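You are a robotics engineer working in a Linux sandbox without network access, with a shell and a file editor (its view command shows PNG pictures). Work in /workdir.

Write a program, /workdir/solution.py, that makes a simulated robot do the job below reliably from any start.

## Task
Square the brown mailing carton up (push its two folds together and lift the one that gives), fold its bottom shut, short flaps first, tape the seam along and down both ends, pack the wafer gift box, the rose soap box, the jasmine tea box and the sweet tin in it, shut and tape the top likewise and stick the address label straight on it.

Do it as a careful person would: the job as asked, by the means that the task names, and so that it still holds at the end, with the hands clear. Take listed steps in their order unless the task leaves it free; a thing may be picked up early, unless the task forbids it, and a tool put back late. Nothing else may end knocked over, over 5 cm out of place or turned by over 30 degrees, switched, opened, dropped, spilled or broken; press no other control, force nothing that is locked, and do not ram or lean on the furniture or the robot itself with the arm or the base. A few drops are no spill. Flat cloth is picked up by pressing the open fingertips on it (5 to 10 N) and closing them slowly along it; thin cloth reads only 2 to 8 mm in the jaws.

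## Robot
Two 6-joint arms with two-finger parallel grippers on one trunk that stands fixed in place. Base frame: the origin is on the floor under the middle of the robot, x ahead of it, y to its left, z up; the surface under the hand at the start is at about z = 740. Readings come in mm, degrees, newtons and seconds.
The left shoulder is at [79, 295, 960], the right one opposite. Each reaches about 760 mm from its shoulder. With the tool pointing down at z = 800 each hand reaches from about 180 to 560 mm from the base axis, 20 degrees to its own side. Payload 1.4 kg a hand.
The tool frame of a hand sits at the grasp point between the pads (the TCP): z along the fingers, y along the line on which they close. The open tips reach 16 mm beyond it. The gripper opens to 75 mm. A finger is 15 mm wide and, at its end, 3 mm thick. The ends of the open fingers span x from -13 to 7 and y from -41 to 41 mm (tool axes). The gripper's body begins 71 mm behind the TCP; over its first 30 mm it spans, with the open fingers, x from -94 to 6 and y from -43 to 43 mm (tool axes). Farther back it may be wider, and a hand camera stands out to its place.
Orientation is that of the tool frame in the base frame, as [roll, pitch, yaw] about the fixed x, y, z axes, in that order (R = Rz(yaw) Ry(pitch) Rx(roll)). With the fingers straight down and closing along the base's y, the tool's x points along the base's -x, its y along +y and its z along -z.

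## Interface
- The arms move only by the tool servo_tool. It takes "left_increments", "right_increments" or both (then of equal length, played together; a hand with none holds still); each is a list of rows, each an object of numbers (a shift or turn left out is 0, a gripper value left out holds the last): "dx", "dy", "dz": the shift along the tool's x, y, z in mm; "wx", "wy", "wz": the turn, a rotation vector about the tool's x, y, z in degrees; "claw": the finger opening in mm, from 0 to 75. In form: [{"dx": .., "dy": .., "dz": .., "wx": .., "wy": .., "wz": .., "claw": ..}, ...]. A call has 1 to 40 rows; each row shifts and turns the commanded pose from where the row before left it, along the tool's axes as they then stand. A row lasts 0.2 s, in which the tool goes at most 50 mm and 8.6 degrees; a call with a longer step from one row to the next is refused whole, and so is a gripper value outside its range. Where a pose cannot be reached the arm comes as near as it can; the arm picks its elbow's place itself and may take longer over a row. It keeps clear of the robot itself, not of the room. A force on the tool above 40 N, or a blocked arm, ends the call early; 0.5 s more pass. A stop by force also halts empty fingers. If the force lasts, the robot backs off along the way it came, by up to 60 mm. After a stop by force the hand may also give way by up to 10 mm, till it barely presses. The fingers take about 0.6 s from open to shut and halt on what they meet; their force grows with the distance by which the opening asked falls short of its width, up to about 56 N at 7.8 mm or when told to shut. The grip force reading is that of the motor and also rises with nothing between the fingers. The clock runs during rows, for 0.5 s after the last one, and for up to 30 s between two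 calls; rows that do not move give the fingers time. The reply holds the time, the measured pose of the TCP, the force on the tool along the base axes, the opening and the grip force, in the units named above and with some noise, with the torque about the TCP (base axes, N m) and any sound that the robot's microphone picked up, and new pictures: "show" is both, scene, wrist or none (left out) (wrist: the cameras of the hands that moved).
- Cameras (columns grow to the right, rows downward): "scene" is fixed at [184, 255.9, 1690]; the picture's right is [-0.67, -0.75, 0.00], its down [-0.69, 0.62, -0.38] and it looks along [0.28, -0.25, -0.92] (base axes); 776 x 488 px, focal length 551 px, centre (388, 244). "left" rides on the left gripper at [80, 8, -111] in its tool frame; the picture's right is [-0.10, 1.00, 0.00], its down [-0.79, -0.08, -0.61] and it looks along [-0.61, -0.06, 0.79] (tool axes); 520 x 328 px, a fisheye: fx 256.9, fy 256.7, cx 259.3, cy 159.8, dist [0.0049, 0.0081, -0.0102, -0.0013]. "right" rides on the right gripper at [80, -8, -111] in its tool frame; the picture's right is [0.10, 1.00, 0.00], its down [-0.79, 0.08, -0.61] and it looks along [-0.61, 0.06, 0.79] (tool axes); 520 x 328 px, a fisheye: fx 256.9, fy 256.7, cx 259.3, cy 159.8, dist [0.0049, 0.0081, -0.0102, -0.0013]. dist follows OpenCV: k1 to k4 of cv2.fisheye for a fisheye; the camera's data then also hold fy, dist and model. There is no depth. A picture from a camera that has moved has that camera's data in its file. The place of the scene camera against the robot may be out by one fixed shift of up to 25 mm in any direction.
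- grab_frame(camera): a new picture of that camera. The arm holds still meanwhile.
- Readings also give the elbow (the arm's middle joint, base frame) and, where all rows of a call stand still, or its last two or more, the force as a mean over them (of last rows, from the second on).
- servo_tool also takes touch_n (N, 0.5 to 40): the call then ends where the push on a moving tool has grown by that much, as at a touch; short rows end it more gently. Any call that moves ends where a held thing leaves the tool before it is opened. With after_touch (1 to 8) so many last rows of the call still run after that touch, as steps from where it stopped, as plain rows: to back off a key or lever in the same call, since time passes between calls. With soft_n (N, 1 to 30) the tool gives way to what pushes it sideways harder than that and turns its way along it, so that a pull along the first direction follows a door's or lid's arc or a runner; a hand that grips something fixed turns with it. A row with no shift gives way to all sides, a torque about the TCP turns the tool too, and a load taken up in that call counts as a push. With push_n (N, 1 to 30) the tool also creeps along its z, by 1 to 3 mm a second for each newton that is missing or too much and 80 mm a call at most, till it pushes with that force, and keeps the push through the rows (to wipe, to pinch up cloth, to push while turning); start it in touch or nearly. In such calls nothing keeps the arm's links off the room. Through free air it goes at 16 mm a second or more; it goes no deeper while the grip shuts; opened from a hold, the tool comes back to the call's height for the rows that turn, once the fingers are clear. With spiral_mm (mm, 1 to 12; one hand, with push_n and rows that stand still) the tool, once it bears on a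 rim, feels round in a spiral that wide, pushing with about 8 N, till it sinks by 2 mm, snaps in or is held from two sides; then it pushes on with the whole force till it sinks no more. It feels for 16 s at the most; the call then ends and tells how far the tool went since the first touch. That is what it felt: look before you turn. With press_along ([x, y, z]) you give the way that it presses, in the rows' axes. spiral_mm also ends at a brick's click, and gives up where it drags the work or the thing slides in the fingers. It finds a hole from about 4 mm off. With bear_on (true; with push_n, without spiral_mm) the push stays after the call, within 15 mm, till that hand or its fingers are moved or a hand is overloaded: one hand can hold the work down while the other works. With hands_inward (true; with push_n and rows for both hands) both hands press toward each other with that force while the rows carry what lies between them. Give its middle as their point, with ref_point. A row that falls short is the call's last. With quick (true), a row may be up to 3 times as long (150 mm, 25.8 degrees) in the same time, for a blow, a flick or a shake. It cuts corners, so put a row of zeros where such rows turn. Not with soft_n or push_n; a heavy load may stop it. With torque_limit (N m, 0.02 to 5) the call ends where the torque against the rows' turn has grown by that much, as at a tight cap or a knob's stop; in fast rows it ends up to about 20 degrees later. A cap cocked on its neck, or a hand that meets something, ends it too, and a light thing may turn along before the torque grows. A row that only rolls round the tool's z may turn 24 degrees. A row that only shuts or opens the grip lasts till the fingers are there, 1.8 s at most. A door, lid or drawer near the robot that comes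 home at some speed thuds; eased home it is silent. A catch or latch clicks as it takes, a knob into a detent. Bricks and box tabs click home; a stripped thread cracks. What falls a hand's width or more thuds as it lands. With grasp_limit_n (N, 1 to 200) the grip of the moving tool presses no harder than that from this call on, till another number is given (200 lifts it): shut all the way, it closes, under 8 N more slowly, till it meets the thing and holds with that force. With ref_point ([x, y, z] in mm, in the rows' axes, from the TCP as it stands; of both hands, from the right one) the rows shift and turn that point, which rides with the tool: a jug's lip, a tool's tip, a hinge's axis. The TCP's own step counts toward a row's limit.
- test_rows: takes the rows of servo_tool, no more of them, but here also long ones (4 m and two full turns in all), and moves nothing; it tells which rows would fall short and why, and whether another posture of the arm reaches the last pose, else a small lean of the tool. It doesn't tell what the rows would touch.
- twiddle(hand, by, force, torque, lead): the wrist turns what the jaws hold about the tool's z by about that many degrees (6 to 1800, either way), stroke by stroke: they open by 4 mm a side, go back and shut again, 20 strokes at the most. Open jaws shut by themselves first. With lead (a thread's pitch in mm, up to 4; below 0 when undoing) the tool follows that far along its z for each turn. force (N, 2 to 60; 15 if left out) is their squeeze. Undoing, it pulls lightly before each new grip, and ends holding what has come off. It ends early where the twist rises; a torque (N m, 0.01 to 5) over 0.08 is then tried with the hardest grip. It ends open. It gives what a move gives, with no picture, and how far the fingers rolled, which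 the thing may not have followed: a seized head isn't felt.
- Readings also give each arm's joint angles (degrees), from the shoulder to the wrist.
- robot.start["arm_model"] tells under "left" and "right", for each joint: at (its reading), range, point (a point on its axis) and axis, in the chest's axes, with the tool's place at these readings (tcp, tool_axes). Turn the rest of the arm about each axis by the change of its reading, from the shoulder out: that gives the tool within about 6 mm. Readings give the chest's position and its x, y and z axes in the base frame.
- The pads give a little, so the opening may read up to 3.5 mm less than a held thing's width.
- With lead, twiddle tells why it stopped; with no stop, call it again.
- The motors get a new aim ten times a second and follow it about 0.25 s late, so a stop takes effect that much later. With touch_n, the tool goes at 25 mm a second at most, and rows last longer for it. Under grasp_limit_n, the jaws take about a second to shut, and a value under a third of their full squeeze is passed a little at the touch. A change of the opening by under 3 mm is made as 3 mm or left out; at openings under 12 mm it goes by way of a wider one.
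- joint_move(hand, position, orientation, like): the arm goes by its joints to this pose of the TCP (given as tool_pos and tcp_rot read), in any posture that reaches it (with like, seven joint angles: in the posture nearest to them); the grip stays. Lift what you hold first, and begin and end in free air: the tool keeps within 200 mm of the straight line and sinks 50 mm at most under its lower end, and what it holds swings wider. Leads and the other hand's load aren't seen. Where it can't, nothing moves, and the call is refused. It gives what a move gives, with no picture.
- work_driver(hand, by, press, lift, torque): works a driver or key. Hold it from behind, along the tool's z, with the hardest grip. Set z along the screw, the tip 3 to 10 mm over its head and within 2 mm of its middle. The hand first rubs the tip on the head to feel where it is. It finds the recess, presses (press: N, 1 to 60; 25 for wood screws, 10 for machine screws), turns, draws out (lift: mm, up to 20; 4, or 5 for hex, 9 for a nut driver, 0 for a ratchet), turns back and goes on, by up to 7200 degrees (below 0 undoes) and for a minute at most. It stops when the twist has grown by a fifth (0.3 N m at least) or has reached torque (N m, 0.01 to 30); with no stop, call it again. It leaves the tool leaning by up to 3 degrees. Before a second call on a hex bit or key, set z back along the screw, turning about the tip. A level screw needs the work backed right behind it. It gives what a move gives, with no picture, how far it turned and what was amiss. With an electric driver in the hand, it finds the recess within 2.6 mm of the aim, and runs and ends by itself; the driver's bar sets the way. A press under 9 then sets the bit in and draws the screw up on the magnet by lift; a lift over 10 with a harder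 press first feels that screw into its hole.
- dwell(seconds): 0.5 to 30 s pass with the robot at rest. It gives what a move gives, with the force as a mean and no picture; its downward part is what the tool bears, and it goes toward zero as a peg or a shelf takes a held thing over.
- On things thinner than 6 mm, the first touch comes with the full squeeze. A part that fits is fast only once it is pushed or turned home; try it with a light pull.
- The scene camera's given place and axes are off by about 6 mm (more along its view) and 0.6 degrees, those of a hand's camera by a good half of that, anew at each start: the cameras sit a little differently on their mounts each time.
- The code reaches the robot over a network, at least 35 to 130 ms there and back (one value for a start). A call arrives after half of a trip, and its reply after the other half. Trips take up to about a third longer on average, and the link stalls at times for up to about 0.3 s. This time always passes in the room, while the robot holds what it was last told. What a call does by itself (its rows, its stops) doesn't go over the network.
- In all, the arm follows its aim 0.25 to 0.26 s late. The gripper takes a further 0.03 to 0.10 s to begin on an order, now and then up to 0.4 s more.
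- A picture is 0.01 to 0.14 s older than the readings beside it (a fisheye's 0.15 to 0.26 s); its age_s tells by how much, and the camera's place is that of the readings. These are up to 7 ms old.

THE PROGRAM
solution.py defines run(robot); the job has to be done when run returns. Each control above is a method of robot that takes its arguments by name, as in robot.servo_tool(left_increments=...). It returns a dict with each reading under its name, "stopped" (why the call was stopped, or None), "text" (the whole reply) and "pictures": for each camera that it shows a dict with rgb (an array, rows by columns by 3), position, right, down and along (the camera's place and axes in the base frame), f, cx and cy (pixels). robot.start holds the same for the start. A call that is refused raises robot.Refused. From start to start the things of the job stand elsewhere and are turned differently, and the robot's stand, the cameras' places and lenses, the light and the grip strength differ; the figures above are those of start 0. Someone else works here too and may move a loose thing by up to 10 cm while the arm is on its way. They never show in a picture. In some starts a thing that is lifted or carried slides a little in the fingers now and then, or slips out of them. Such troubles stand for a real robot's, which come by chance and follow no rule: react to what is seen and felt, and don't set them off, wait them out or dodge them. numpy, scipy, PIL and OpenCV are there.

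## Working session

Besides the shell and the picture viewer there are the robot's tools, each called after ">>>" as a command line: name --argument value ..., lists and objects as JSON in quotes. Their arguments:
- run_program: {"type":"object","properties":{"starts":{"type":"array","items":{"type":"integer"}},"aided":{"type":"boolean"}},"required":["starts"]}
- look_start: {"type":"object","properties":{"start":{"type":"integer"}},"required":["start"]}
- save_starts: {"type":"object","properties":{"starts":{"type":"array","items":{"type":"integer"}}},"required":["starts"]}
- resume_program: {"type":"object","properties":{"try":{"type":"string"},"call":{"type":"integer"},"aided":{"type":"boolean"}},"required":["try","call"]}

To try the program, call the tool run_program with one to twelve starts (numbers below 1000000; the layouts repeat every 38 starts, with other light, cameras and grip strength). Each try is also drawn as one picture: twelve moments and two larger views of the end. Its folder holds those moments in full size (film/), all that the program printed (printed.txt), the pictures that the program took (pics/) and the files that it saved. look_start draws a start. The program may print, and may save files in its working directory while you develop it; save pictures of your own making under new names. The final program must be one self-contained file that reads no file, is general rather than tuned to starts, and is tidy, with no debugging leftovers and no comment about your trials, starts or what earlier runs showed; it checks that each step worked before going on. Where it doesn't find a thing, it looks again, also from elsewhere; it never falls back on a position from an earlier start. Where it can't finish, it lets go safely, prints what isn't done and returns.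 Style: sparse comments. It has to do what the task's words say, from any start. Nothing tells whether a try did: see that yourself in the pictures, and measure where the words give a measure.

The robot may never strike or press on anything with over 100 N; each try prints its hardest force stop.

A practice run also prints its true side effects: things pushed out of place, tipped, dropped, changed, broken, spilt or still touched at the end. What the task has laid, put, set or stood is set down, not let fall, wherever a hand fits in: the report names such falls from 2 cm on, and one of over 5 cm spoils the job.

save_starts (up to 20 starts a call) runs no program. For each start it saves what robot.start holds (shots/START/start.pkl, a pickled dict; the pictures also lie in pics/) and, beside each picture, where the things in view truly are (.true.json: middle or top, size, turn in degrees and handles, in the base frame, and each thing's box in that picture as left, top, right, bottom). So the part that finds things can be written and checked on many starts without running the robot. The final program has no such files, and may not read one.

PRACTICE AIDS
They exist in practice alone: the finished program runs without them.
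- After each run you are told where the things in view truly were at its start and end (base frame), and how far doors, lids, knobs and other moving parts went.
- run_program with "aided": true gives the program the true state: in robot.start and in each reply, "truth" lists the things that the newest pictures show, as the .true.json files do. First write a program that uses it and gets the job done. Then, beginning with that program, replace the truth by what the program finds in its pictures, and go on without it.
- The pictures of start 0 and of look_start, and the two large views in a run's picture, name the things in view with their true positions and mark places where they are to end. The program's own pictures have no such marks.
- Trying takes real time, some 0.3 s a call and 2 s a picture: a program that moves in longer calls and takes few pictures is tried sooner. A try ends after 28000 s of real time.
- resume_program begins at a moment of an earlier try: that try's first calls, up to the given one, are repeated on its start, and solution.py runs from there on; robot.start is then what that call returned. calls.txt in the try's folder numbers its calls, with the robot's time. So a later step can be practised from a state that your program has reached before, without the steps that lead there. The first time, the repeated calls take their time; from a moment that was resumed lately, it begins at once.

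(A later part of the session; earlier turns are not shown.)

```bash
cd /workdir && cat src/arms.py
```

```text
# ---------------------------------------------------------------- moving

class Arms:
    """Turns poses into servo rows, and keeps track of what each hand was told and holds."""

    def __init__(self, robot, room):
        self.robot, self.room, self.reading = robot, room, robot.start
        self.flaws = dict.fromkeys(HANDS, (pose(), np.zeros(6)))
        self.aim = {h: self.at(h) for h in HANDS}
        self.sent = {h: read_pose(self.reading, h) for h in HANDS}
        self.load, self.shut = dict.fromkeys(HANDS), dict.fromkeys(HANDS, False)

    def zero_errors(self, hand, q):
        return self.flaws[hand][1] + wind_up(hand, q, -0.9 * UP, (-40, 0, -120))

    def truly(self, hand, motors):
        return self.flaws[hand][0] @ chain(hand, motors + self.zero_errors(hand, motors))[0]

    def motors(self, hand, T):
        """The motor angles that truly give these poses, and the degrees that they have to spare."""
        q, spare = solve(hand, inv(self.flaws[hand][0]) @ T)
        q = q - self.zero_errors(hand, q)
        return q, np.minimum(spare, np.minimum(q - Q_LOW, Q_HIGH - q).min(-1))

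    def at(self, hand, reading=None):
        return self.truly(hand, solve(hand, read_pose(reading or self.reading, hand))[0])

    def opening(self, hand):
        return self.reading[hand + "_opening"]

    def force(self, hand):
        return vec(*(self.reading.get(hand + "_mean force") or self.reading[hand + "_contact_force"]))

    def balls(self, hand, q=None, opening=None):
        on_tool = hand_balls(hand, self.opening(hand) if opening is None else opening)
        if self.load[hand]:
            on_tool = np.vstack([on_tool, self.load[hand]["balls"]])
        return arm_balls(hand, solve(hand, self.at(hand))[0] if q is None else q, on_tool)

    def ease(self, hand, poses, skip=(), opening=None, other=True):
        """How comfortably a hand takes a path, or each of many: spare degrees, or half the spare millimetres."""
        poses = np.array(poses, ndmin=3)
        paths = poses.reshape(-1, *poses.shape[-3:])
        motors, spare = self.motors(hand, paths)
        spare = spare.min(-1)
        able = spare > -6
        if able.any():
            balls = self.balls(hand, solve(hand, paths[able])[0], opening)
            other_shoulder = vec((85, -310 * SIDE[hand], 1030)), vec(92)
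            gap = np.minimum(self.room.gap(*balls, skip), balls_gap(balls, other_shoulder))
            if other:
                as_read = self.balls(hand, motors[able], opening)
                gap = np.min([gap, self.room.gap(*as_read, self.room.solids.keys() - {"robot"}) + 2,
                              balls_gap(balls, self.balls(OTHER[hand])) - 10], 0)
            spare[able] = np.minimum(spare[able], gap.min(-1) / 2)
        return spare.reshape(poses.shape[:-3])[()]

    def ease_both(self, paths, skip=(), opening=None):
        between = balls_gap(*(self.balls(h, solve(h, paths[h])[0], opening) for h in HANDS)).min()
        return min((between - 10) / 2, *(self.ease(h, paths[h], skip, opening, other=False) for h in HANDS))

    def command(self, hand, T):
        q = self.motors(hand, T)[0]
        if self.load[hand]:
            q = q + wind_up(hand, q, UP * self.load[hand]["weight"], self.load[hand]["middle"])
        return chain(hand, np.clip(q, Q_LOW, Q_HIGH))[0]

    def move(self, paths, speed=200, claw=None, rest=0, turn=40, **options):
        """Leads the hands together through their waypoints, at speed mm and turn degrees a second."""
        paths = {h: np.reshape(p, (-1, 4, 4)) for h, p in paths.items()}
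        track = {h: [self.sent[h]] for h in paths}
        for k in range(max(map(len, paths.values()))):
            goal = {h: self.command(h, p[min(k, len(p) - 1)]) for h, p in paths.items()}
            steps = [np.divide(apart(track[h][-1], goal[h]), (speed * 0.2, turn * 0.2)) for h in paths]
            n = max(1, int(np.ceil(np.max(steps))))
            for h in paths:
                track[h] += list(blend(track[h][-1], goal[h], np.arange(1, n + 1) / n))
        for h in paths:
            track[h] += track[h][-1:] * rest
            self.aim[h] = paths[h][-1]
        claw = claw if isinstance(claw, dict) else dict.fromkeys(paths, claw)
        for first in range(0, len(track[h]) - 1, 40):
            self.send({h: t[first:first + 41] for h, t in track.items()}, claw, options)

    def send(self, track, claw, options):
        rows = {}
        if not any(self.shut[h] for h in track):
            options = {"grasp_limit_n": 200, **options}
        for h, poses in track.items():
            steps = inv(np.array(poses[:-1])) @ np.array(poses[1:])
            values = np.hstack([steps[:, :3, 3], rotvec(steps[:, :3, :3])]).tolist()
            grip = {} if claw.get(h) is None else {"claw": float(claw[h])}
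            self.shut[h] = grip["claw"] == 0 if grip else self.shut[h]
            rows[h + "_increments"] = [dict(zip(("dx", "dy", "dz", "wx", "wy", "wz"), v), **grip) for v in values]
        self.reading = reply = self.robot.servo_tool(**rows, **options)
        self.sent.update({h: poses[-1] for h, poses in track.items()})
        cut_short = reply["stopped"] or "out of reach" in reply["text"] and "a pose was out of reach"
        if cut_short:
            for h in HANDS:
                self.sent[h], self.aim[h] = read_pose(reply, h), self.at(h)
        for h, load in self.load.items():
            if load and (self.opening(h) < load["width"] - 12 or "(%s hand): the held thing left" % h in reply["text"]):
                self.load[h] = None
                raise Trouble("the %s slipped out of the fingers" % load["name"])
        if cut_short:
            raise Trouble(cut_short)

    def go(self, hand, path, **options):
        self.move({hand: path}, **options)

    def grip(self, hand, opening, **options):
        self.go(hand, self.aim[hand], claw=opening, **options)
        return self.opening(hand)

    def settle(self, hand, T, within=1.5):
        """Goes to a pose and works off what friction leaves of the way."""
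        self.go(hand, T, speed=100, rest=1)
        for _ in range(2):
            miss = T[:3, 3] - self.at(hand)[:3, 3]
            if norm(miss) > within:
                self.go(hand, shifted(self.aim[hand], np.clip(miss, -8, 8)), rest=1)

    def travel(self, hand, T, claw=None, rest=0):
        """Goes to a pose by a way that keeps clear of everything."""
        start, goal = solve(hand, self.aim[hand])[0], solve(hand, T)[0]
        if self.motors(hand, T)[1] < -4:
            raise Trouble("the %s hand cannot reach its place" % hand)
        other = self.balls(OTHER[hand])
        opening = max(self.opening(hand), claw or 0)

        def gap(q):
            balls = self.balls(hand, q, opening)
            return np.minimum(self.room.gap(*balls, [HOLLOW]), balls_gap(balls, other) - 10)

        way = find_route(start, goal, gap, 22) or find_route(start, goal, gap, 7)
        if way is None:
            raise Trouble("there is no clear way for the %s hand" % hand)
        fine = chain(hand, np.vstack([np.linspace(a, b, int(np.abs(a - b).max() * 2) + 2)
                                      for a, b in zip(way, way[1:])]))[0]
        steps = inv(fine[:-1]) @ fine[1:]
        pace = (36, 7) if self.load[hand] else (44, 7.6)
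        rows = np.cumsum(np.maximum(norm(steps[:, :3, 3]) / pace[0], norm(rotvec(steps[:, :3, :3])) / pace[1]))
        marks = np.searchsorted(rows, np.linspace(0, rows[-1], int(rows[-1]) + 2)[1:-1])
        self.go(hand, [*fine[marks + 1], T], speed=248, turn=42.5, claw=claw, rest=rest)
        read = read_pose(self.reading, hand)
        if not self.load[hand] and np.any(np.greater(apart(read, self.sent[hand]), (12, 5))):
            self.sent[hand] = read
            self.go(hand, T, rest=rest)

    def jump(self, hand, T):
        """Goes by the joints, which also makes the commanded pose certain again."""
        C = self.command(hand, T)
        with suppress(self.robot.Refused):
            angles = Rotation.from_matrix(C[:3, :3]).as_euler("xyz", degrees=True)
            self.reading = self.robot.joint_move(hand=hand, position=C[:3, 3].tolist(), orientation=angles.tolist())
            self.sent[hand], self.aim[hand] = C, T
            if self.reading["stopped"]:
                self.sent[hand], self.aim[hand] = read_pose(self.reading, hand), self.at(hand)


def worry(ease, enough=6):
    """A cost that grows as the ease falls short."""
    return np.where(ease > -4, (np.maximum(enough - ease, 0) / 5) ** 2, np.inf)


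def choose(options, rate, what, enough=6):
    """The first option that rates well enough, or else the best one that will just do."""
    rated = []
    for option in options:
        rated.append((rate(option), option))
        if rated[-1][0] >= enough:
            break
    score, option = max(rated, key=lambda pair: pair[0], default=(-99, None))
    if score < -4:
        raise Trouble("no room or reach to " + what)
    return option
```

```bash
cd /workdir && cat src/eyes.py; cat /tmp/fl.py
```

```text
# ---------------------------------------------------------------- seeing

class Eyes:
    """Finds the things in the pictures, and learns from them how the cameras and the arms are truly set."""

    def __init__(self, robot, arms):
        self.robot, self.arms = robot, arms
        self.gain = dict.fromkeys(("scene", *HANDS), np.ones(3))
        self.askew = dict.fromkeys(("scene", *HANDS), pose())
        self.places, self.shapes, self.doubts = {}, dict(SHAPES), {}
        self.table = vec((-100, -900), (1100, -900), (1100, 900), (-100, 900))

    def view(self, camera, reading=None):
        reading = reading or self.arms.reading
        if camera not in reading["pictures"]:
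            reading["pictures"][camera] = self.robot.grab_frame(camera=camera)["pictures"][camera]
        view = View(reading["pictures"][camera], self.gain[camera])
        view.camera = camera
        if camera in HANDS:
            view.motors = solve(camera, read_pose(reading, camera))[0]
            view.given = inv(read_pose(reading, camera)) @ view.given
        view.T = self.camera_pose(view)
        view.hide_part(BEAM)
        for hand in HANDS:
            T, half = self.arms.at(hand, reading), reading[hand + "_opening"] / 2
            if hand != camera:
                view.hide_balls(*arm_balls(hand, solve(hand, T)[0], hand_balls(hand, 2 * half)))
                continue
            finger = [*product((-16, 5), (half, half + 8), (17,)), *product((-90, 0), (half, half + 30), (-45, -72))]
            for corners in (finger, finger * vec(1, -1, 1), list(product((-94, 0), (-47, 0, 47), (-63, -150)))):
                view.hide(apply(T, corners))
        return view

    def camera_pose(self, view):
        holder = self.arms.truly(view.camera, view.motors) if view.camera in HANDS else pose()
        return holder @ view.given @ self.askew[view.camera]

    def others(self, name):
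        return [(part, T @ P) for other, T in self.places.items() if other != name for shape in [self.shapes[other]]
                for part, P in zip(shape.parts, shape.arrange(shape.angles))]

    def refine(self, name, shape, views, guess):
        def frame(x):
            return guess @ pose((x[0], x[1], 0), rz(x[2]))

        x, count, share = fit(views, shape.parts, lambda x: frame(x) @ shape.arrange(x[3:]), (0, 0, 0, *shape.angles),
                              (30, 30, np.ptp(shape.yaws) / 8, *shape.leeway), others=self.others(name))
        colour = self.colour_score(shape, views, frame(x)[None])[0]
        share *= np.clip(min(count / 24, colour / 15), 0, 1)
        if name in LIES and "carton" in self.places:
            corners = apply(inv(self.places["carton"]) @ frame(x), shape.corners)
            share *= (np.abs(corners[:, :2]) > (HALF_W - 8, HALF_L - 8)).any(1).all()
        return dict(T=frame(x), shape=shape, angles=x[3:], count=count, colour=colour, share=share)

    def colour_score(self, shape, views, poses, thinning=1):
        return sum(view.evidence(colour, apply(poses, points[::thinning])).sum(1) for view in views for colour, points in shape.probes)

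    def candidates(self, name, shape, views, near, spread):
        """The poses at which the thing's colours fit the pictures best."""
        step = max(7, np.ptp(shape.outline, axis=0).min() / 12)
        colour, points = shape.probes[0]
        middle = points.mean(0) * (1, 1, 0)
        grid = np.mgrid[-spread:spread:step, -spread:spread:step, 0:1].reshape(3, -1).T + apply(near, middle)
        grid = grid[self.on_table(grid[:, None]) > -60]
        ring = rz(vec(0, 90, 180, 270)) @ vec(1.6 * step, 0, points[:, 2].mean())
        score = sum(view.evidence(colour, grid[:, None] + ring).sum(1) for view in views)
        yaws = np.arange(*shape.yaws, min(12, 3000 / np.ptp(shape.outline, axis=0).max())) + heading(near) * (name == "carton")
        poses = (pose(grid[np.argsort(-score)[:shape.doubt], None], rz(yaws)) @ pose(-middle)).reshape(-1, 4, 4)
        for thinning, keep in ((5, 1500), (1, 400)):
            poses = poses[np.argsort(-self.colour_score(shape, views, poses, thinning))[:keep]]
        picked = []
        for T in poses:
            if len(picked) < 6 and all(np.any(np.greater(apart(T, P), (3 * step, 30))) for P in picked):
                picked.append(T)
        return picked

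    def locate(self, name, views, guess=None):
        """Tries the guess first, then its surroundings; with no guess, the whole table. Of shapes in doubt, the best wins."""
        shapes = self.doubts.get(name) or [self.shapes[name]]
        tries = [] if guess is None else [self.refine(name, shape, views, guess) for shape in shapes]
        if not any(t["share"] > 0.7 for t in tries):
            for shape in shapes:
                for T in self.candidates(name, shape, views, *((placed(550, 0, 0), 720) if guess is None else (guess, 140))):
                    tries.append(self.refine(name, shape, views, T))
                    if tries[-1]["share"] > 0.7:
                        break
        found = max(tries, key=lambda t: t["share"] ** 2 * t["count"] * t["shape"].odds)
        print('  ',name,[(t['count'],round(float(t['share']),2),int(t['colour']),shapes.index(t['shape'])) for t in sorted(tries,key=lambda t:-t["share"]**2*t["count"])[:3]],np.int_(found['T'][:2,3]),int(heading(found['T'])),np.int_(found['angles']))
        if found["share"] < 0.42:
            return None
        self.places[name], self.shapes[name], self.doubts[name] = found["T"], found["shape"], None
        self.shapes[name].angles = found["angles"]
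        return found

    def learn_mounts(self, readings):
        parts, poses = finger_shape()
        for hand in HANDS:
            views = [View(r["pictures"][hand]) for r in readings]
            given = inv(read_pose(readings[0], hand)) @ views[0].T
            for view in views:
                view.T = given
            x = fit(views, parts, lambda x: poses, (0, 0, 0), (4, 4, 4), cameras=lambda x: [given @ pose(x)] * len(views))[0]
            self.askew[hand] = pose(x)

    def learn_colours(self, views):
        """Balances each camera so that the flat carton has the same brown in all of them."""
        points = apply(self.places["flat carton"], list(product(range(-100, 101, 20), range(-230, 81, 20), [10])))
        for camera in self.gain:
            seen = np.vstack([sample(v.rgb, v.project(points))[v.evidence("card", points) > 0.3]
                              for v in views if v.camera == camera])
            if len(seen) > 10:
                gain = self.gain[camera] * vec(0.72, 0.564, 0.396) / np.median(seen, 0)
                self.gain[camera] = np.clip(gain / gain.mean(), 0.85, 1.15) * np.clip(gain.mean(), 0.8, 1.8)

    def learn_flaws(self, views, reaches):
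        """Fits the joints' zero errors, the cameras' errors and the things' places to all the views at once.
        The tool is known to be read well where it stood at the start."""
        names, askew, places = list(self.places), dict(self.askew), dict(self.places)
        flaws = self.arms.flaws
        home = {h: solve(h, read_pose(self.robot.start, h))[0] for h in HANDS}

        def cameras(x):
            self.askew["scene"] = pose(x[:3], turned(x[3:6]))
            for hand, v in zip(HANDS, x[6:36].reshape(2, 15)):
                self.askew[hand] = pose(askew[hand][:3, 3], turned(v[:3]))
                flaws[hand] = pose((0, 0, 0), turned(v[3:6])), v[9:]
                miss = (self.arms.truly(hand, home[hand]) - chain(hand, home[hand])[0])[:3, 3]
                flaws[hand] = shifted(flaws[hand][0], v[6:9] - miss), v[9:]
            return [self.camera_pose(view) for view in views]

        def place(x):
            for name, v in zip(names, x[36:].reshape(-1, 3)):
                self.places[name] = places[name] @ pose((v[0], v[1], 0), rz(v[2]))
            return np.vstack([self.places[n] @ self.shapes[n].arrange(self.shapes[n].angles) for n in names])

        usual = [0, 0, 0, 0, -0.7, 0, 2, 0, 1, 0, 0.5, 0, 0, 0, 0]
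        leeway = [0.5, 0.5, 0.5, 0.5, 1, 0.1, 5, 5, 5, 0.5, 1.3, 1.3, 6, 1.3, 7]
        x, _, share = fit(views, [p for n in names for p in self.shapes[n].parts], place,
                          [0] * 6 + usual * 2 + [0, 0, 0] * len(names),
                          [20] * 3 + [1] * 3 + leeway * 2 + [60, 60, 10] * len(names), reaches, cameras)
        cameras(x)
        place(x)
        return share

    def learn_table(self, views):
        grid = np.moveaxis(np.mgrid[0:1100:5, -800:800:5, TABLE:TABLE + 1][..., 0], 0, -1)
        votes = sum(view.evidence("table", grid) for view in views)
        patches, _ = ndimage.label(ndimage.binary_opening(votes > 0.5, iterations=3))
        sizes = np.bincount(patches.ravel())
        green = grid[(patches > 0) & (sizes[patches] > 0.1 * sizes[1:].max())]
        covered = apply(self.places["flat carton"], list(product((-110, 110), (-240, 90), [0])))
        self.table = cv2.convexHull(np.float32(np.vstack([green, covered])[:, :2]))[:, 0]

    def on_table(self, points):
        """How far within the table's edge the outermost of the points lies."""
        inward = unit(np.roll(self.table, -1, 0) - self.table)[:, ::-1] * (-1, 1)
        return (points[..., :2] @ inward.T - (self.table * inward).sum(1)).min((-1, -2))
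from dev import *
import re,sys
def cover(views,t):
    tot=[]
    for v in views:
        m=np.zeros((v.h,v.w),np.uint8)
        for part,P in zip(t['shape'].parts,t['T']@t['shape'].arrange(t['angles'])):
            cv2.fillConvexPoly(m,cv2.convexHull(np.int32(np.clip(v.project(apply(P,part.corners)),-3000,3000))),1)
        tot.append((m*v.clear*(2*np.maximum(v.likeness('card'),v.likeness('tape'))-1)).sum())
    return tot
R=[]
for d in sorted(glob.glob('runs/071_*')+glob.glob('runs/074_*'))[PART::2]:
    run=d[5:8]+'.'+d[14:]; L=load(run); out=open(d+'/out.txt').read().split('\n')
    import dev; dev.load=lambda r:L
    for i,l in enumerate(out):
        m=re.match(r'=== (3 stand_up.*done|11 pack.*done|\d+ seal.*round) at call (\d+)',l)
        if not m: continue
        k=int(m.group(2))
        while k+1<len(L) and ('left_tool_pos' in L[k] or 'left_tool_pos' not in L[k+1]): k+=1
        k0=int(m.group(2))
        try: j,V=job_at(run,k); j0,_=job_at(run,k0)
        except Exception as e: continue
        if len(V)<3: continue
        sh=j0.eyes.shapes['carton']; end=sh.end
        if end not in RIM: continue
        tr={''.join(w[0] for w in t['name'].split()[3:]):t['now'] for t in L[k]['truth'] if 'now' in t and end in t['name']}
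        views=list(V.values()); H=[sh,shut_carton(end),*(carton_shape(end,a,LOOSE,sh.angles[0]) for a in FOLDS)]
        T=[j0.eyes.refine('carton',h,views,j0.eyes.places['carton']) for h in H]
        R.append((run,k,end,tr,[(t['count'],t['share'],np.int_(t['angles']),cover(views,t)) for t in T]))
pickle.dump(R,open('/tmp/fl%d.pkl'%PART,'wb')); print(len(R))
```

```bash
cd /workdir && cat src/shapes.py src/bench.py
```

```text
# ---------------------------------------------------------------- the things
# A carton's frame lies on the table under its middle: x away from the robot, y to the left along the seam.

HALF_W, HALF_L, WALL, FLAP, BOARD = 75.0, 105.0, 101.0, 76.5, 3.8
OUT_W, OUT_L = HALF_W + BOARD, HALF_L + BOARD
HALF_TUBE = WALL / 2 + FLAP
RIM = {"bottom": FLAP + WALL, "top": BOARD / 2 + WALL}
ROLLER, ROLL, HANDLE = vec(141, -51, 30), vec(36.5, 7.3, 30), vec(-52, -21, 30)
GOODS = {"wafer gift box": (110, 50, 34, "yellow"), "rose soap box": (80, 52, 30, "pink"),
         "jasmine tea box": (75, 50, 38, "teal"), "sweet tin": (52, 52, 35, "shiny red")}
TOP_ONLY = dict(rings=(1,), uprights=False)
BEAM = slab((-70, -420, 810), (180, 400, 865), "grey")


class Shape:
    """A thing's parts, and how its angles arrange them in its frame."""

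    odds = 1.0

    def __init__(self, parts, arrange=None, angles=(), leeway=(), yaws=(-90, 90), doubt=400, probes=None):
        self.parts, self.angles, self.leeway, self.yaws, self.doubt = parts, vec(*angles), leeway, yaws, doubt
        self.arrange = arrange or (lambda angles: pose(np.zeros((len(parts), 3))))
        corners = [apply(T, part.corners) for part, T in zip(parts, self.arrange(self.angles))]
        self.corners = np.vstack(corners)
        self.outline = cv2.convexHull(np.float32(self.corners[:, :2]))[:, 0]
        rng = np.random.default_rng(0)
        count = 40 // len(parts) + 1
        inner = [(part.colour, 0.9 * rng.dirichlet(np.full(len(c), 1.5 / len(c)), count) @ c + 0.1 * c.mean(0))
                 for part, c in zip(parts, corners)]
        ways = rz(np.arange(0, 360, 22.5))[:, :, 0]
        reach = [next(r for r in range(0, 400, 4) if cv2.pointPolygonTest(
            self.outline, tuple(map(float, self.outline.mean(0) + r * way[:2])), True) < -12) for way in ways]
        self.probes = probes or inner + [("table", vec(*self.outline.mean(0), 0) + ways * np.c_[reach])]

    def blocks(self, T):
        return [block(T @ P, part.corners.min(0), part.corners.max(0))
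                for part, P in zip(self.parts, self.arrange(self.angles))]


def carton_panels(shear, upper, lower):
    """Poses of the walls (far, left, near, right) and their flaps, about the middle of the upright tube."""
    poses = []
    for i in range(4):
        middle = vec(0, HALF_L, 0) if i % 2 else HALF_W * vec(cos(shear), sin(shear), 0)
        wall = pose(middle * (1 if i < 2 else -1), rz(90 * i + shear * (i % 2))) @ pose((BOARD / 2, 0, 0))
        hinge = UP * (WALL / 2 - BOARD * (i % 2))
        poses += [wall, wall @ pose(hinge, ry(-upper[i])), wall @ pose(-hinge, rx(180) @ ry(-lower))]
    return np.array(poses)


def carton_shape(end, flaps=(0, 0, 0, 0), leeway=(0.01,) * 5, shear=0):
    """The carton with its bottom or its top end up, or lying with its open end toward the robot."""
    parts = []
    for half, short in [(HALF_L, 0), (HALF_W, BOARD)] * 2:
        parts += [slab((-BOARD / 2, -half, short - WALL / 2), (BOARD / 2, half, WALL / 2 - short), "card")]
        parts += [slab((-BOARD / 2, 2 - half, 0), (BOARD / 2, half - 2, FLAP - short / 3), "card")] * 2

    def arrange(a):
        if end in RIM:
            return raised(carton_panels(a[0], a[1:], 90 * (end == "top")), RIM[end] - WALL / 2)
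        body = pose((0, HALF_W * sin(a[0]), BOARD + HALF_W * cos(a[0])), ry(-90))
        return body @ carton_panels(a[0], a[1:], 90 * (end == "tipped"))

    shape = Shape(parts, arrange, (shear, *flaps), leeway)
    shape.end = end
    return shape


class Loose(Shape):
    """A thing that can be picked up, lying turned by R. Let go when turned by onward, it falls toward its proper face."""

    def __init__(self, parts, R, onward, balls, weight, squeeze, **search):
        def resting(R):
            return pose(-UP * min((part.corners @ R[2]).min() for part in parts), R)

        self.lie, self.weight, self.squeeze = resting(R), weight, squeeze
        super().__init__(parts, lambda angles: np.array([self.lie] * len(parts)), **search)
        self.tipped = None if onward is None else resting(onward) @ inv(self.lie)
        self.balls = np.c_[apply(self.lie, balls[:, :3]), balls[:, 3]]
        self.width, self.holds, self.turns = None, [], (0, 180)

    def load(self, grip):
        return dict(grip=grip, width=self.width, weight=self.weight, middle=apply(inv(grip), self.balls[:, :3].mean(0)),
                    balls=np.c_[apply(inv(grip), self.balls[:, :3]), self.balls[:, 3]])


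def good_lies(x, y, z, colour):
    part = drum((0, 0), x / 2, -z / 2, z / 2, colour) if x == y else slab((-x / 2, -y / 2, -z / 2), (x / 2, y / 2, z / 2), colour)
    balls = vec(*product((17 - x / 2, 0, x / 2 - 17), (-10, 10), [0], [22]))
    for R, onward in [(rx(0), None), (rx(90), rx(42)), (rx(90) @ rz(90), rx(52) @ rz(90))][:3 - (x == y)]:
        is_round = x == y and onward is None
        shape = Loose([part], R, onward, balls, 1, 11 if colour == "teal" else 22, yaws=(0, 1) if is_round else (-90, 90))
        length, shape.width, height = np.abs(R) @ (x, y, z)
        shape.holds = [(0, 0, height - 15), (22 - length / 2, 0, height - 15)][:1 + (length > 60)]
        shape.turns = range(0, 360, 30 if is_round else 180)
        yield shape


def gun_lies():
    hub = drum(ROLL, 36, 56, 58, "red", **TOP_ONLY)
    plate = Prism([(-41, -32), (97, -42), (138, -41), (66, 27), (-41, 21)], 0, 2, "steel", rings=(0,), uprights=False, only=(0, 2, 3, 4))
    roll, roller = drum(ROLL, 54, 6.5, 54.5, "tape"), drum(ROLLER, 11.5, 0, 57, "dark")
    handle = slab((-152, -32, 16), (-23, -10, 44), "red")
    balls = vec((141, -51, 44, 14), (141, -51, 16, 14), (115, -35, 15, 16), (*ROLL, 30), (-138, -21, 30, 18),
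                (-105, -21, 30, 18), (-70, -21, 30, 18), *[(*(ROLL + rz(a) @ (28, 0, 0)), 28) for a in range(0, 360, 60)])
    on_back, on_front, on_hub = ry(-21.8) @ rx(-90), ry(-6) @ rx(90), ry(-4.5) @ rx(180)
    for parts, R, onward in (([hub, roll, handle], rx(0), None), ([roll, handle], on_back, rx(45) @ on_back),
                             ([roll, handle], on_front, rx(-45) @ on_front), ([handle, plate, roll], on_hub, rx(-14) @ on_back)):
        shape = Loose(parts + [roller], R, onward, balls, 4.5, 200, yaws=(-180, 180), doubt=900)
        shape.width, shape.holds = np.abs(R[1]) @ (0, 22, 28), [apply(shape.lie, HANDLE) + (4 if onward is None else -11, 0, -13)]
        yield shape


def leaflet_shape():
    sheet, across = pose((-96, 0, 2), ry(28)), range(-200, 201, 25)
    margin = [(0, y, 14) for y in across] + list(product([0], (-203, 203), range(40, 290, 40)))
    table = [(-110, y, 0) for y in across] + list(product((-90, -70, -50), (-228, 228), [0]))
    drawings = list(product([0], (-148, -135, -122, -13, 0, 13, 122, 135, 148), (45, 130, 215)))
    return Shape([slab((0, -210, 0), (1, 210, 297), "paper")], lambda a: sheet[None], doubt=20000,
                 probes=[("paper", apply(sheet, margin)), ("table", vec(*table)), ("card", apply(sheet, drawings))])


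LIES = {"gun": list(gun_lies()), **{name: list(good_lies(*size)) for name, size in GOODS.items()}}
SHAPES = {
    "flat carton": Shape([slab((-127, -255, 9), (127, -45, 12.9), "card", **TOP_ONLY),
                          slab((-122, -150, 0), (122, 0, BOARD), "card", **TOP_ONLY),
                          slab((-127, -105, 0), (127, 105, 4.5), "card", **TOP_ONLY)],
                         lambda a: np.array([pose(), pose((0, 105, 3.5), rx(-2)), pose()]), yaws=(-75, 75)),
    "feeder": Shape([slab((-83.5, -38.5, 75), (31.5, 38.5, 76), "white", **TOP_ONLY),
                     slab((-51, -59, 0), (58, 59, 74.3), "grey")], doubt=3000),
    "leaflet": leaflet_shape(),
    **{name: lies[0] for name, lies in LIES.items()}}


def finger_shape():
    """Straight stretches of the open fingers' outline as the hand's own camera sees it."""
    plates = [Prism(outline, -0.1, 0, "black", uprights=False, only=(0,)) for outline in (
        [(-35.5, 0), (-54.6, -30), (0, -30)], [(64.9, -42), (52.3, -12), (38, -42)], [(48.6, -2), (45.8, 14), (38, -2)])]
    poses = np.array([pose((0, 41.5, 0), rx(90))] + [pose((0, 0, 0), rz(90) @ rx(90))] * 2)
    return plates * 2, np.vstack([poses, np.diag([1, -1, 1, 1]) @ poses])


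# ---------------------------------------------------------------- finding, picking and placing

def stance(hand, x, y, z, yaw, lean, roll):
    return pose((x, y * SIDE[hand], z), down(yaw * SIDE[hand], lean, roll * SIDE[hand]))


AHEAD, INWARD, OUTWARD = (270, 150, 950, -10, 0, 0), (400, 310, 985, -75, 12, 15), (350, 130, 965, 35, 0, -25)
PARKED = (300, 420, 980, 0, 5, -20)
BESIDE = ((380, 420, 978, 5, 9, -22), (400, 470, 985, 20, 10, -25))
ASIDE = (220, 520, 985, -20, 10, 10)
ELSEWHERE = (PARKED, (420, 400, 985, 30, 15, -25), ASIDE, (260, 380, 985, -60, 30, 0))


def near(A, B, distance, angle):
    return np.all(np.less(apart(A, B), (distance, angle)))


class Bench:
    """Knows where the things on the table are, and moves them about."""

    def __init__(self, robot):
        self.robot, self.room = robot, Room()
        self.arms = Arms(robot, self.room)
        self.eyes = Eyes(robot, self.arms)
        self.spot = None
        self.reserved, self.homes, self.failed = [], {}, []

    def note(self, name, T, *shapes):
        """Remembers a thing's place, with its likeliest shape first."""
        if shapes:
            self.eyes.shapes[name], self.eyes.doubts[name] = shapes[0], shapes
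        self.eyes.places[name], self.room.solids[name] = T, self.eyes.shapes[name].blocks(T)
        if name == "carton":
            corners = self.eyes.shapes[name].corners
            self.room.solids[HOLLOW] = [block(T, corners.min(0) + 12, corners.max(0) - 12)]

    def forget(self, name):
        del self.eyes.places[name], self.room.solids[name]
        self.eyes.doubts[name] = LIES.get(name)

    def park(self, *hands, place=PARKED):
        for h in hands:
            if not near(self.arms.aim[h], stance(h, *place), 5, 5):
                self.arms.travel(h, stance(h, *place), claw=None if self.arms.load[h] else 75, rest=1)

    def make_way(self, hand, poses):
        """Parks the other hand clear of these poses."""
        def gap(place):
            other = self.arms.balls(OTHER[hand], solve(OTHER[hand], stance(OTHER[hand], *place))[0])
            return balls_gap(self.arms.balls(hand, solve(hand, poses)[0]), other).min()

        self.park(OTHER[hand], place=max((PARKED, ASIDE), key=lambda place: min(gap(place), 40)))

    def survey(self):
        """Looks over the table from several postures, and learns from that where everything is."""
        readings = []
        for left, right in ((AHEAD, AHEAD), (INWARD, OUTWARD), (OUTWARD, INWARD), (PARKED, PARKED)):
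            self.arms.move({LEFT: stance(LEFT, *left), RIGHT: stance(RIGHT, *right)}, claw=75, rest=2, show="wrist")
            readings.append(self.arms.reading)
        self.take_stock(readings)
        for name, T in list(self.eyes.places.items()):
            self.note(name, T)
        for name in SHAPES.keys() - self.eyes.places.keys() - {"leaflet"}:
            self.look(name)
        return True

    def take_stock(self, readings):
        arms, eyes = self.arms, self.eyes
        eyes.learn_mounts(readings)

        def views():
            return [eyes.view("scene", readings[-1])] + [eyes.view(h, r) for r in readings for h in HANDS]

        if not any(eyes.locate("flat carton", [view]) for view in views()):
            raise Trouble("the carton is not to be seen")
        eyes.learn_colours(views())
        eyes.learn_flaws(views(), (32, 24, 16, 10, 6))
        for name in SHAPES:
            eyes.locate(name, views(), eyes.places.get(name))
        eyes.learn_flaws(views(), (8, 5, 3, 2, 2))
        arms.aim = {h: arms.at(h) for h in HANDS}
        eyes.learn_table(views())

    def glance(self, name, cameras=("scene", *HANDS), guess=None):
        views = [self.eyes.view(camera) for camera in cameras]
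        found = self.eyes.locate(name, views, self.eyes.places.get(name) if guess is None else guess)
        if found:
            self.note(name, found["T"])
        return found

    def look(self, name, cameras=("scene", *HANDS), guess=None):
        """Where a thing is now. If it does not show from here, the free hands look from elsewhere."""
        found = self.glance(name, cameras, guess)
        for place in ELSEWHERE:
            if found:
                break
            for h in HANDS:
                if h in cameras and not self.arms.load[h] and (place is PARKED or self.arms.ease(h, stance(h, *place)) > 3):
                    self.park(h, place=place)
            found = self.glance(name, guess=guess) or self.eyes.locate(name, [self.eyes.view(c) for c in ("scene", *HANDS)])
        if not found:
            raise Trouble("the %s is not to be seen" % name)
        self.note(name, found["T"])
        return found["T"]

    def look_round(self):
        self.park(*HANDS)
        for name in (*LIES, "feeder"):
            if name in self.eyes.places or name == "gun":
                self.glance(name)

    def elbow_room(self, points, *skip):
        return self.room.gap(points + 30 * UP, 0, ("table", "robot", *skip))

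    def footprint(self, name, T):
        corners = self.eyes.shapes[name].outline
        outline = np.vstack([np.linspace(a, b, int(norm(b - a) / 30) + 1, endpoint=False)
                             for a, b in zip(corners, np.roll(corners, 1, 0))] + [corners.mean(0)])
        return apply(T, np.c_[outline, np.zeros(len(outline))])

    def out_of_way(self, name, T):
        """How far a thing here is from the space that the carton needs."""
        points = self.footprint(name, T)
        return np.min([norm(points - self.spot[:3, 3]) - 135] + [block_gap(b, points) for b in self.reserved], (0, -1))

    def room_for(self, name, T):
        points = self.footprint(name, T)
        return np.min([self.eyes.on_table(points), self.elbow_room(points, name), self.out_of_way(name, T)], 0)

    def gape(self, name):
        return min(self.eyes.shapes[name].width + 34, 75)

    def grip_ease(self, name, hand, tools):
        """The ease of tool poses at a thing. It is lower near those at which a grip has failed."""
        ease = self.arms.ease(hand, np.stack([tools, raised(tools, 70)], -3), (name,), self.gape(name), other=False)
        for T in (T for h, T in self.failed if h == hand):
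            alike = (norm((tools - T)[..., :3, 3]) < 25) & (norm((tools - T)[..., :3, :3]).max(-1) < 0.2)
            ease = np.where(alike, np.minimum(ease, 4) - 3, ease)
        return ease

    def pick(self, name, hand, grip, lift=60):
        """Takes a thing by a grip in its own frame, unless a look from above shows that it has been moved."""
        arms, planned, shape = self.arms, self.eyes.places[name], self.eyes.shapes[name]
        arms.travel(hand, raised(planned @ grip, 70), claw=75, rest=1)
        T = self.look(name, ("scene", hand))
        if not near(T, planned, 20, 10) or self.eyes.shapes[name] is not shape:
            return False
        if not near(arms.aim[hand], planned @ grip, 75, 5):
            arms.travel(hand, raised(T @ grip, 70))
        self.failed.append((hand, T @ grip))
        arms.go(hand, raised(T @ grip, 42), claw=self.gape(name), speed=100)
        arms.settle(hand, T @ grip, 2.5)
        if near(arms.at(hand), T @ grip, 7, 6) and -5 < arms.grip(hand, 0, grasp_limit_n=shape.squeeze) - shape.width < 12:
            arms.load[hand] = dict(shape.load(grip), name=name, taken=T)
            self.failed.pop()
            self.homes.setdefault(name, T)
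            self.forget(name)
        else:
            arms.grip(hand, 75)
        arms.go(hand, raised(T @ grip, lift if arms.load[hand] else 70), speed=100)
        return bool(arms.load[hand])

    def put(self, hand, T, drag=False):
        arms, load = self.arms, self.arms.load[hand]
        name, goal = load["name"], T @ load["grip"]
        if drag:
            arms.go(hand, raised(goal, 6), speed=60, turn=25)
        else:
            arms.travel(hand, raised(goal, 60))
            arms.settle(hand, raised(goal, 14), 4)
        arms.load[hand] = None
        arms.go(hand, raised(arms.aim[hand], -7 if drag else -15), speed=50, rest=1)
        arms.grip(hand, self.gape(name))
        if T[2, 2] > 0.99:
            self.note(name, T, self.eyes.shapes[name])
            return arms.go(hand, raised(goal, 70), speed=150)
        clear = goal @ pose(-45 * UP)
        arms.go(hand, [clear, raised(clear, 110)], speed=80)
        self.park(hand)

    def grips(self, name, askew=False):
        """Grips in the thing's frame that keep clear of it, with what speaks against each."""
        shape = self.eyes.shapes[name]
        slants = [(-30, -20, -10, 0, 10, 20, 30), (-24, -12, 0, 12, 24)] if askew else [[0], [0]]
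        hold, turn, lean, roll, skew = np.array(list(product(range(len(shape.holds)), shape.turns, (-15, 0, 12, 25, 38, 50), *slants))).T
        grips = pose(R=rz(turn * (hold > 0))) @ tips(np.array(shape.holds)[hold], down(skew + turn * (hold == 0), lean, roll))
        balls = hand_balls(RIGHT, self.gape(name))
        clear = np.min([block_gap(b, apply(raised(grips, z), balls[:, :3])) - balls[:, 3]
                        for b in shape.blocks(pose()) for z in (0, 10)], (0, -1)) > -3
        return grips[clear], (0.3 * hold + np.abs(lean - 12) / 200 + 1.5 * askew + (roll ** 2 + skew ** 2) / 900)[clear]

    def plan_shift(self, name, T, wanted):
        """The first of the cheapest series of regrips that ends at a wanted place, or that tips a fallen thing over."""
        tipped = self.eyes.shapes[name].tipped
        places = placed(*np.mgrid[100:700:35, -700:560:35, 0:360:15].reshape(3, -1)) @ pose(R=rz(heading(T)))
        crowded = worry(self.room_for(name, places) / 3 - (4 if tipped is None else 10), 5)
        places, crowded = places[crowded < np.inf], crowded[crowded < np.inf]
        if tipped is None:
            places, crowded = np.vstack([places, [self.homes.get(name, T)]]), np.r_[crowded, 3]
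            to_go = crowded + wanted(places)
        else:
            places, crowded, to_go = np.vstack([places, places @ tipped]), np.r_[crowded, crowded], np.r_[crowded + np.inf, crowded]
        ways = [(h, grip, cost, worry(self.grip_ease(name, h, places @ grip))) for h in HANDS for grip, cost in zip(*self.grips(name))]
        for _, _, cost, strain in ways * 3:
            to_go = np.minimum(to_go, crowded + strain + 1 + cost + (strain + to_go).min())
        far = norm(places[:, :2, 3] - T[:2, 3]) + 1.5 * norm(rotvec(T[:3, :3].T @ places[:, :3, :3]))
        to_go += far / 1500
        moves = [(cost + worry(self.grip_ease(name, h, T @ grip)) + strain + to_go, places, h, grip, False) for h, grip, cost, strain in ways]
        close = (far < 130) & (places[:, 2, 2] > 0.99)
        grips, costs = self.grips(name, askew=True)
        for h in HANDS if close.any() else ():
            first = costs + worry(self.grip_ease(name, h, T @ grips))
            moves += [(first[k] + worry(self.grip_ease(name, h, places[close] @ grips[k])) + to_go[close], places[close], h, grips[k], True)
                      for k in np.argsort(first)[:25]]
        totals, places, hand, grip, drag = min(moves, key=lambda move: move[0].min())
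        print('   shift', name, hand, 'drag' * drag, 'cost %.1f' % totals.min(), np.int_(T[:2, 3]), int(heading(T)), '->', np.int_(places[totals.argmin()][:2, 3]), int(heading(places[totals.argmin()])), 'z', grip[:3, 2])
        if totals.min() == np.inf:
            raise Trouble("no room or reach to move the " + name)
        return hand, grip, places[totals.argmin()], drag

    def bring(self, name, wanted):
        """Moves a thing till it lies on its proper face at a place that costs little. Grips that are askew only drag it."""
        moves = 0
        for _ in range(9):
            T = self.look(name)
            if self.eyes.shapes[name].tipped is None and wanted(T[None])[0] < 0.7 + 0.6 * moves:
                return moves
            hand, grip, goal, drag = self.plan_shift(name, T, wanted)
            self.make_way(hand, np.array([T, goal]) @ grip)
            if self.pick(name, hand, grip, 6 if drag else 60):
                self.failed += [(hand, T @ grip)] * drag
                self.put(hand, goal, drag)
                moves += 1
        raise Trouble("the %s cannot be brought to its place" % name)

    def let_go(self):
        """Backs off, puts down what is held, and parks the hands."""
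        arms = self.arms
        for h in (RIGHT, LEFT):
            with suppress(Trouble):
                opening = min(arms.opening(h) + 16, 75) if arms.shut[h] and not arms.load[h] else None
                arms.go(h, arms.at(h), claw=opening)
                if self.room.gap(*arms.balls(h), ("robot",)) < 60:
                    ways = [raised(arms.at(h) @ pose(-back * UP), up) for back, up in ((20, 75), (25, 40), (45, 10), (0, 45), (20, 0))]
                    arms.go(h, choose(ways, lambda T: arms.motors(h, T)[1], "back off", 1), speed=80)
        for h in (LEFT, RIGHT):
            with suppress(Trouble):
                if arms.load[h] and "taken" in arms.load[h]:
                    self.put(h, arms.load[h]["taken"])
                self.park(h)
        for h in HANDS:
            with suppress(Trouble):
                self.park(h)
            arms.jump(h, stance(h, *PARKED))
```

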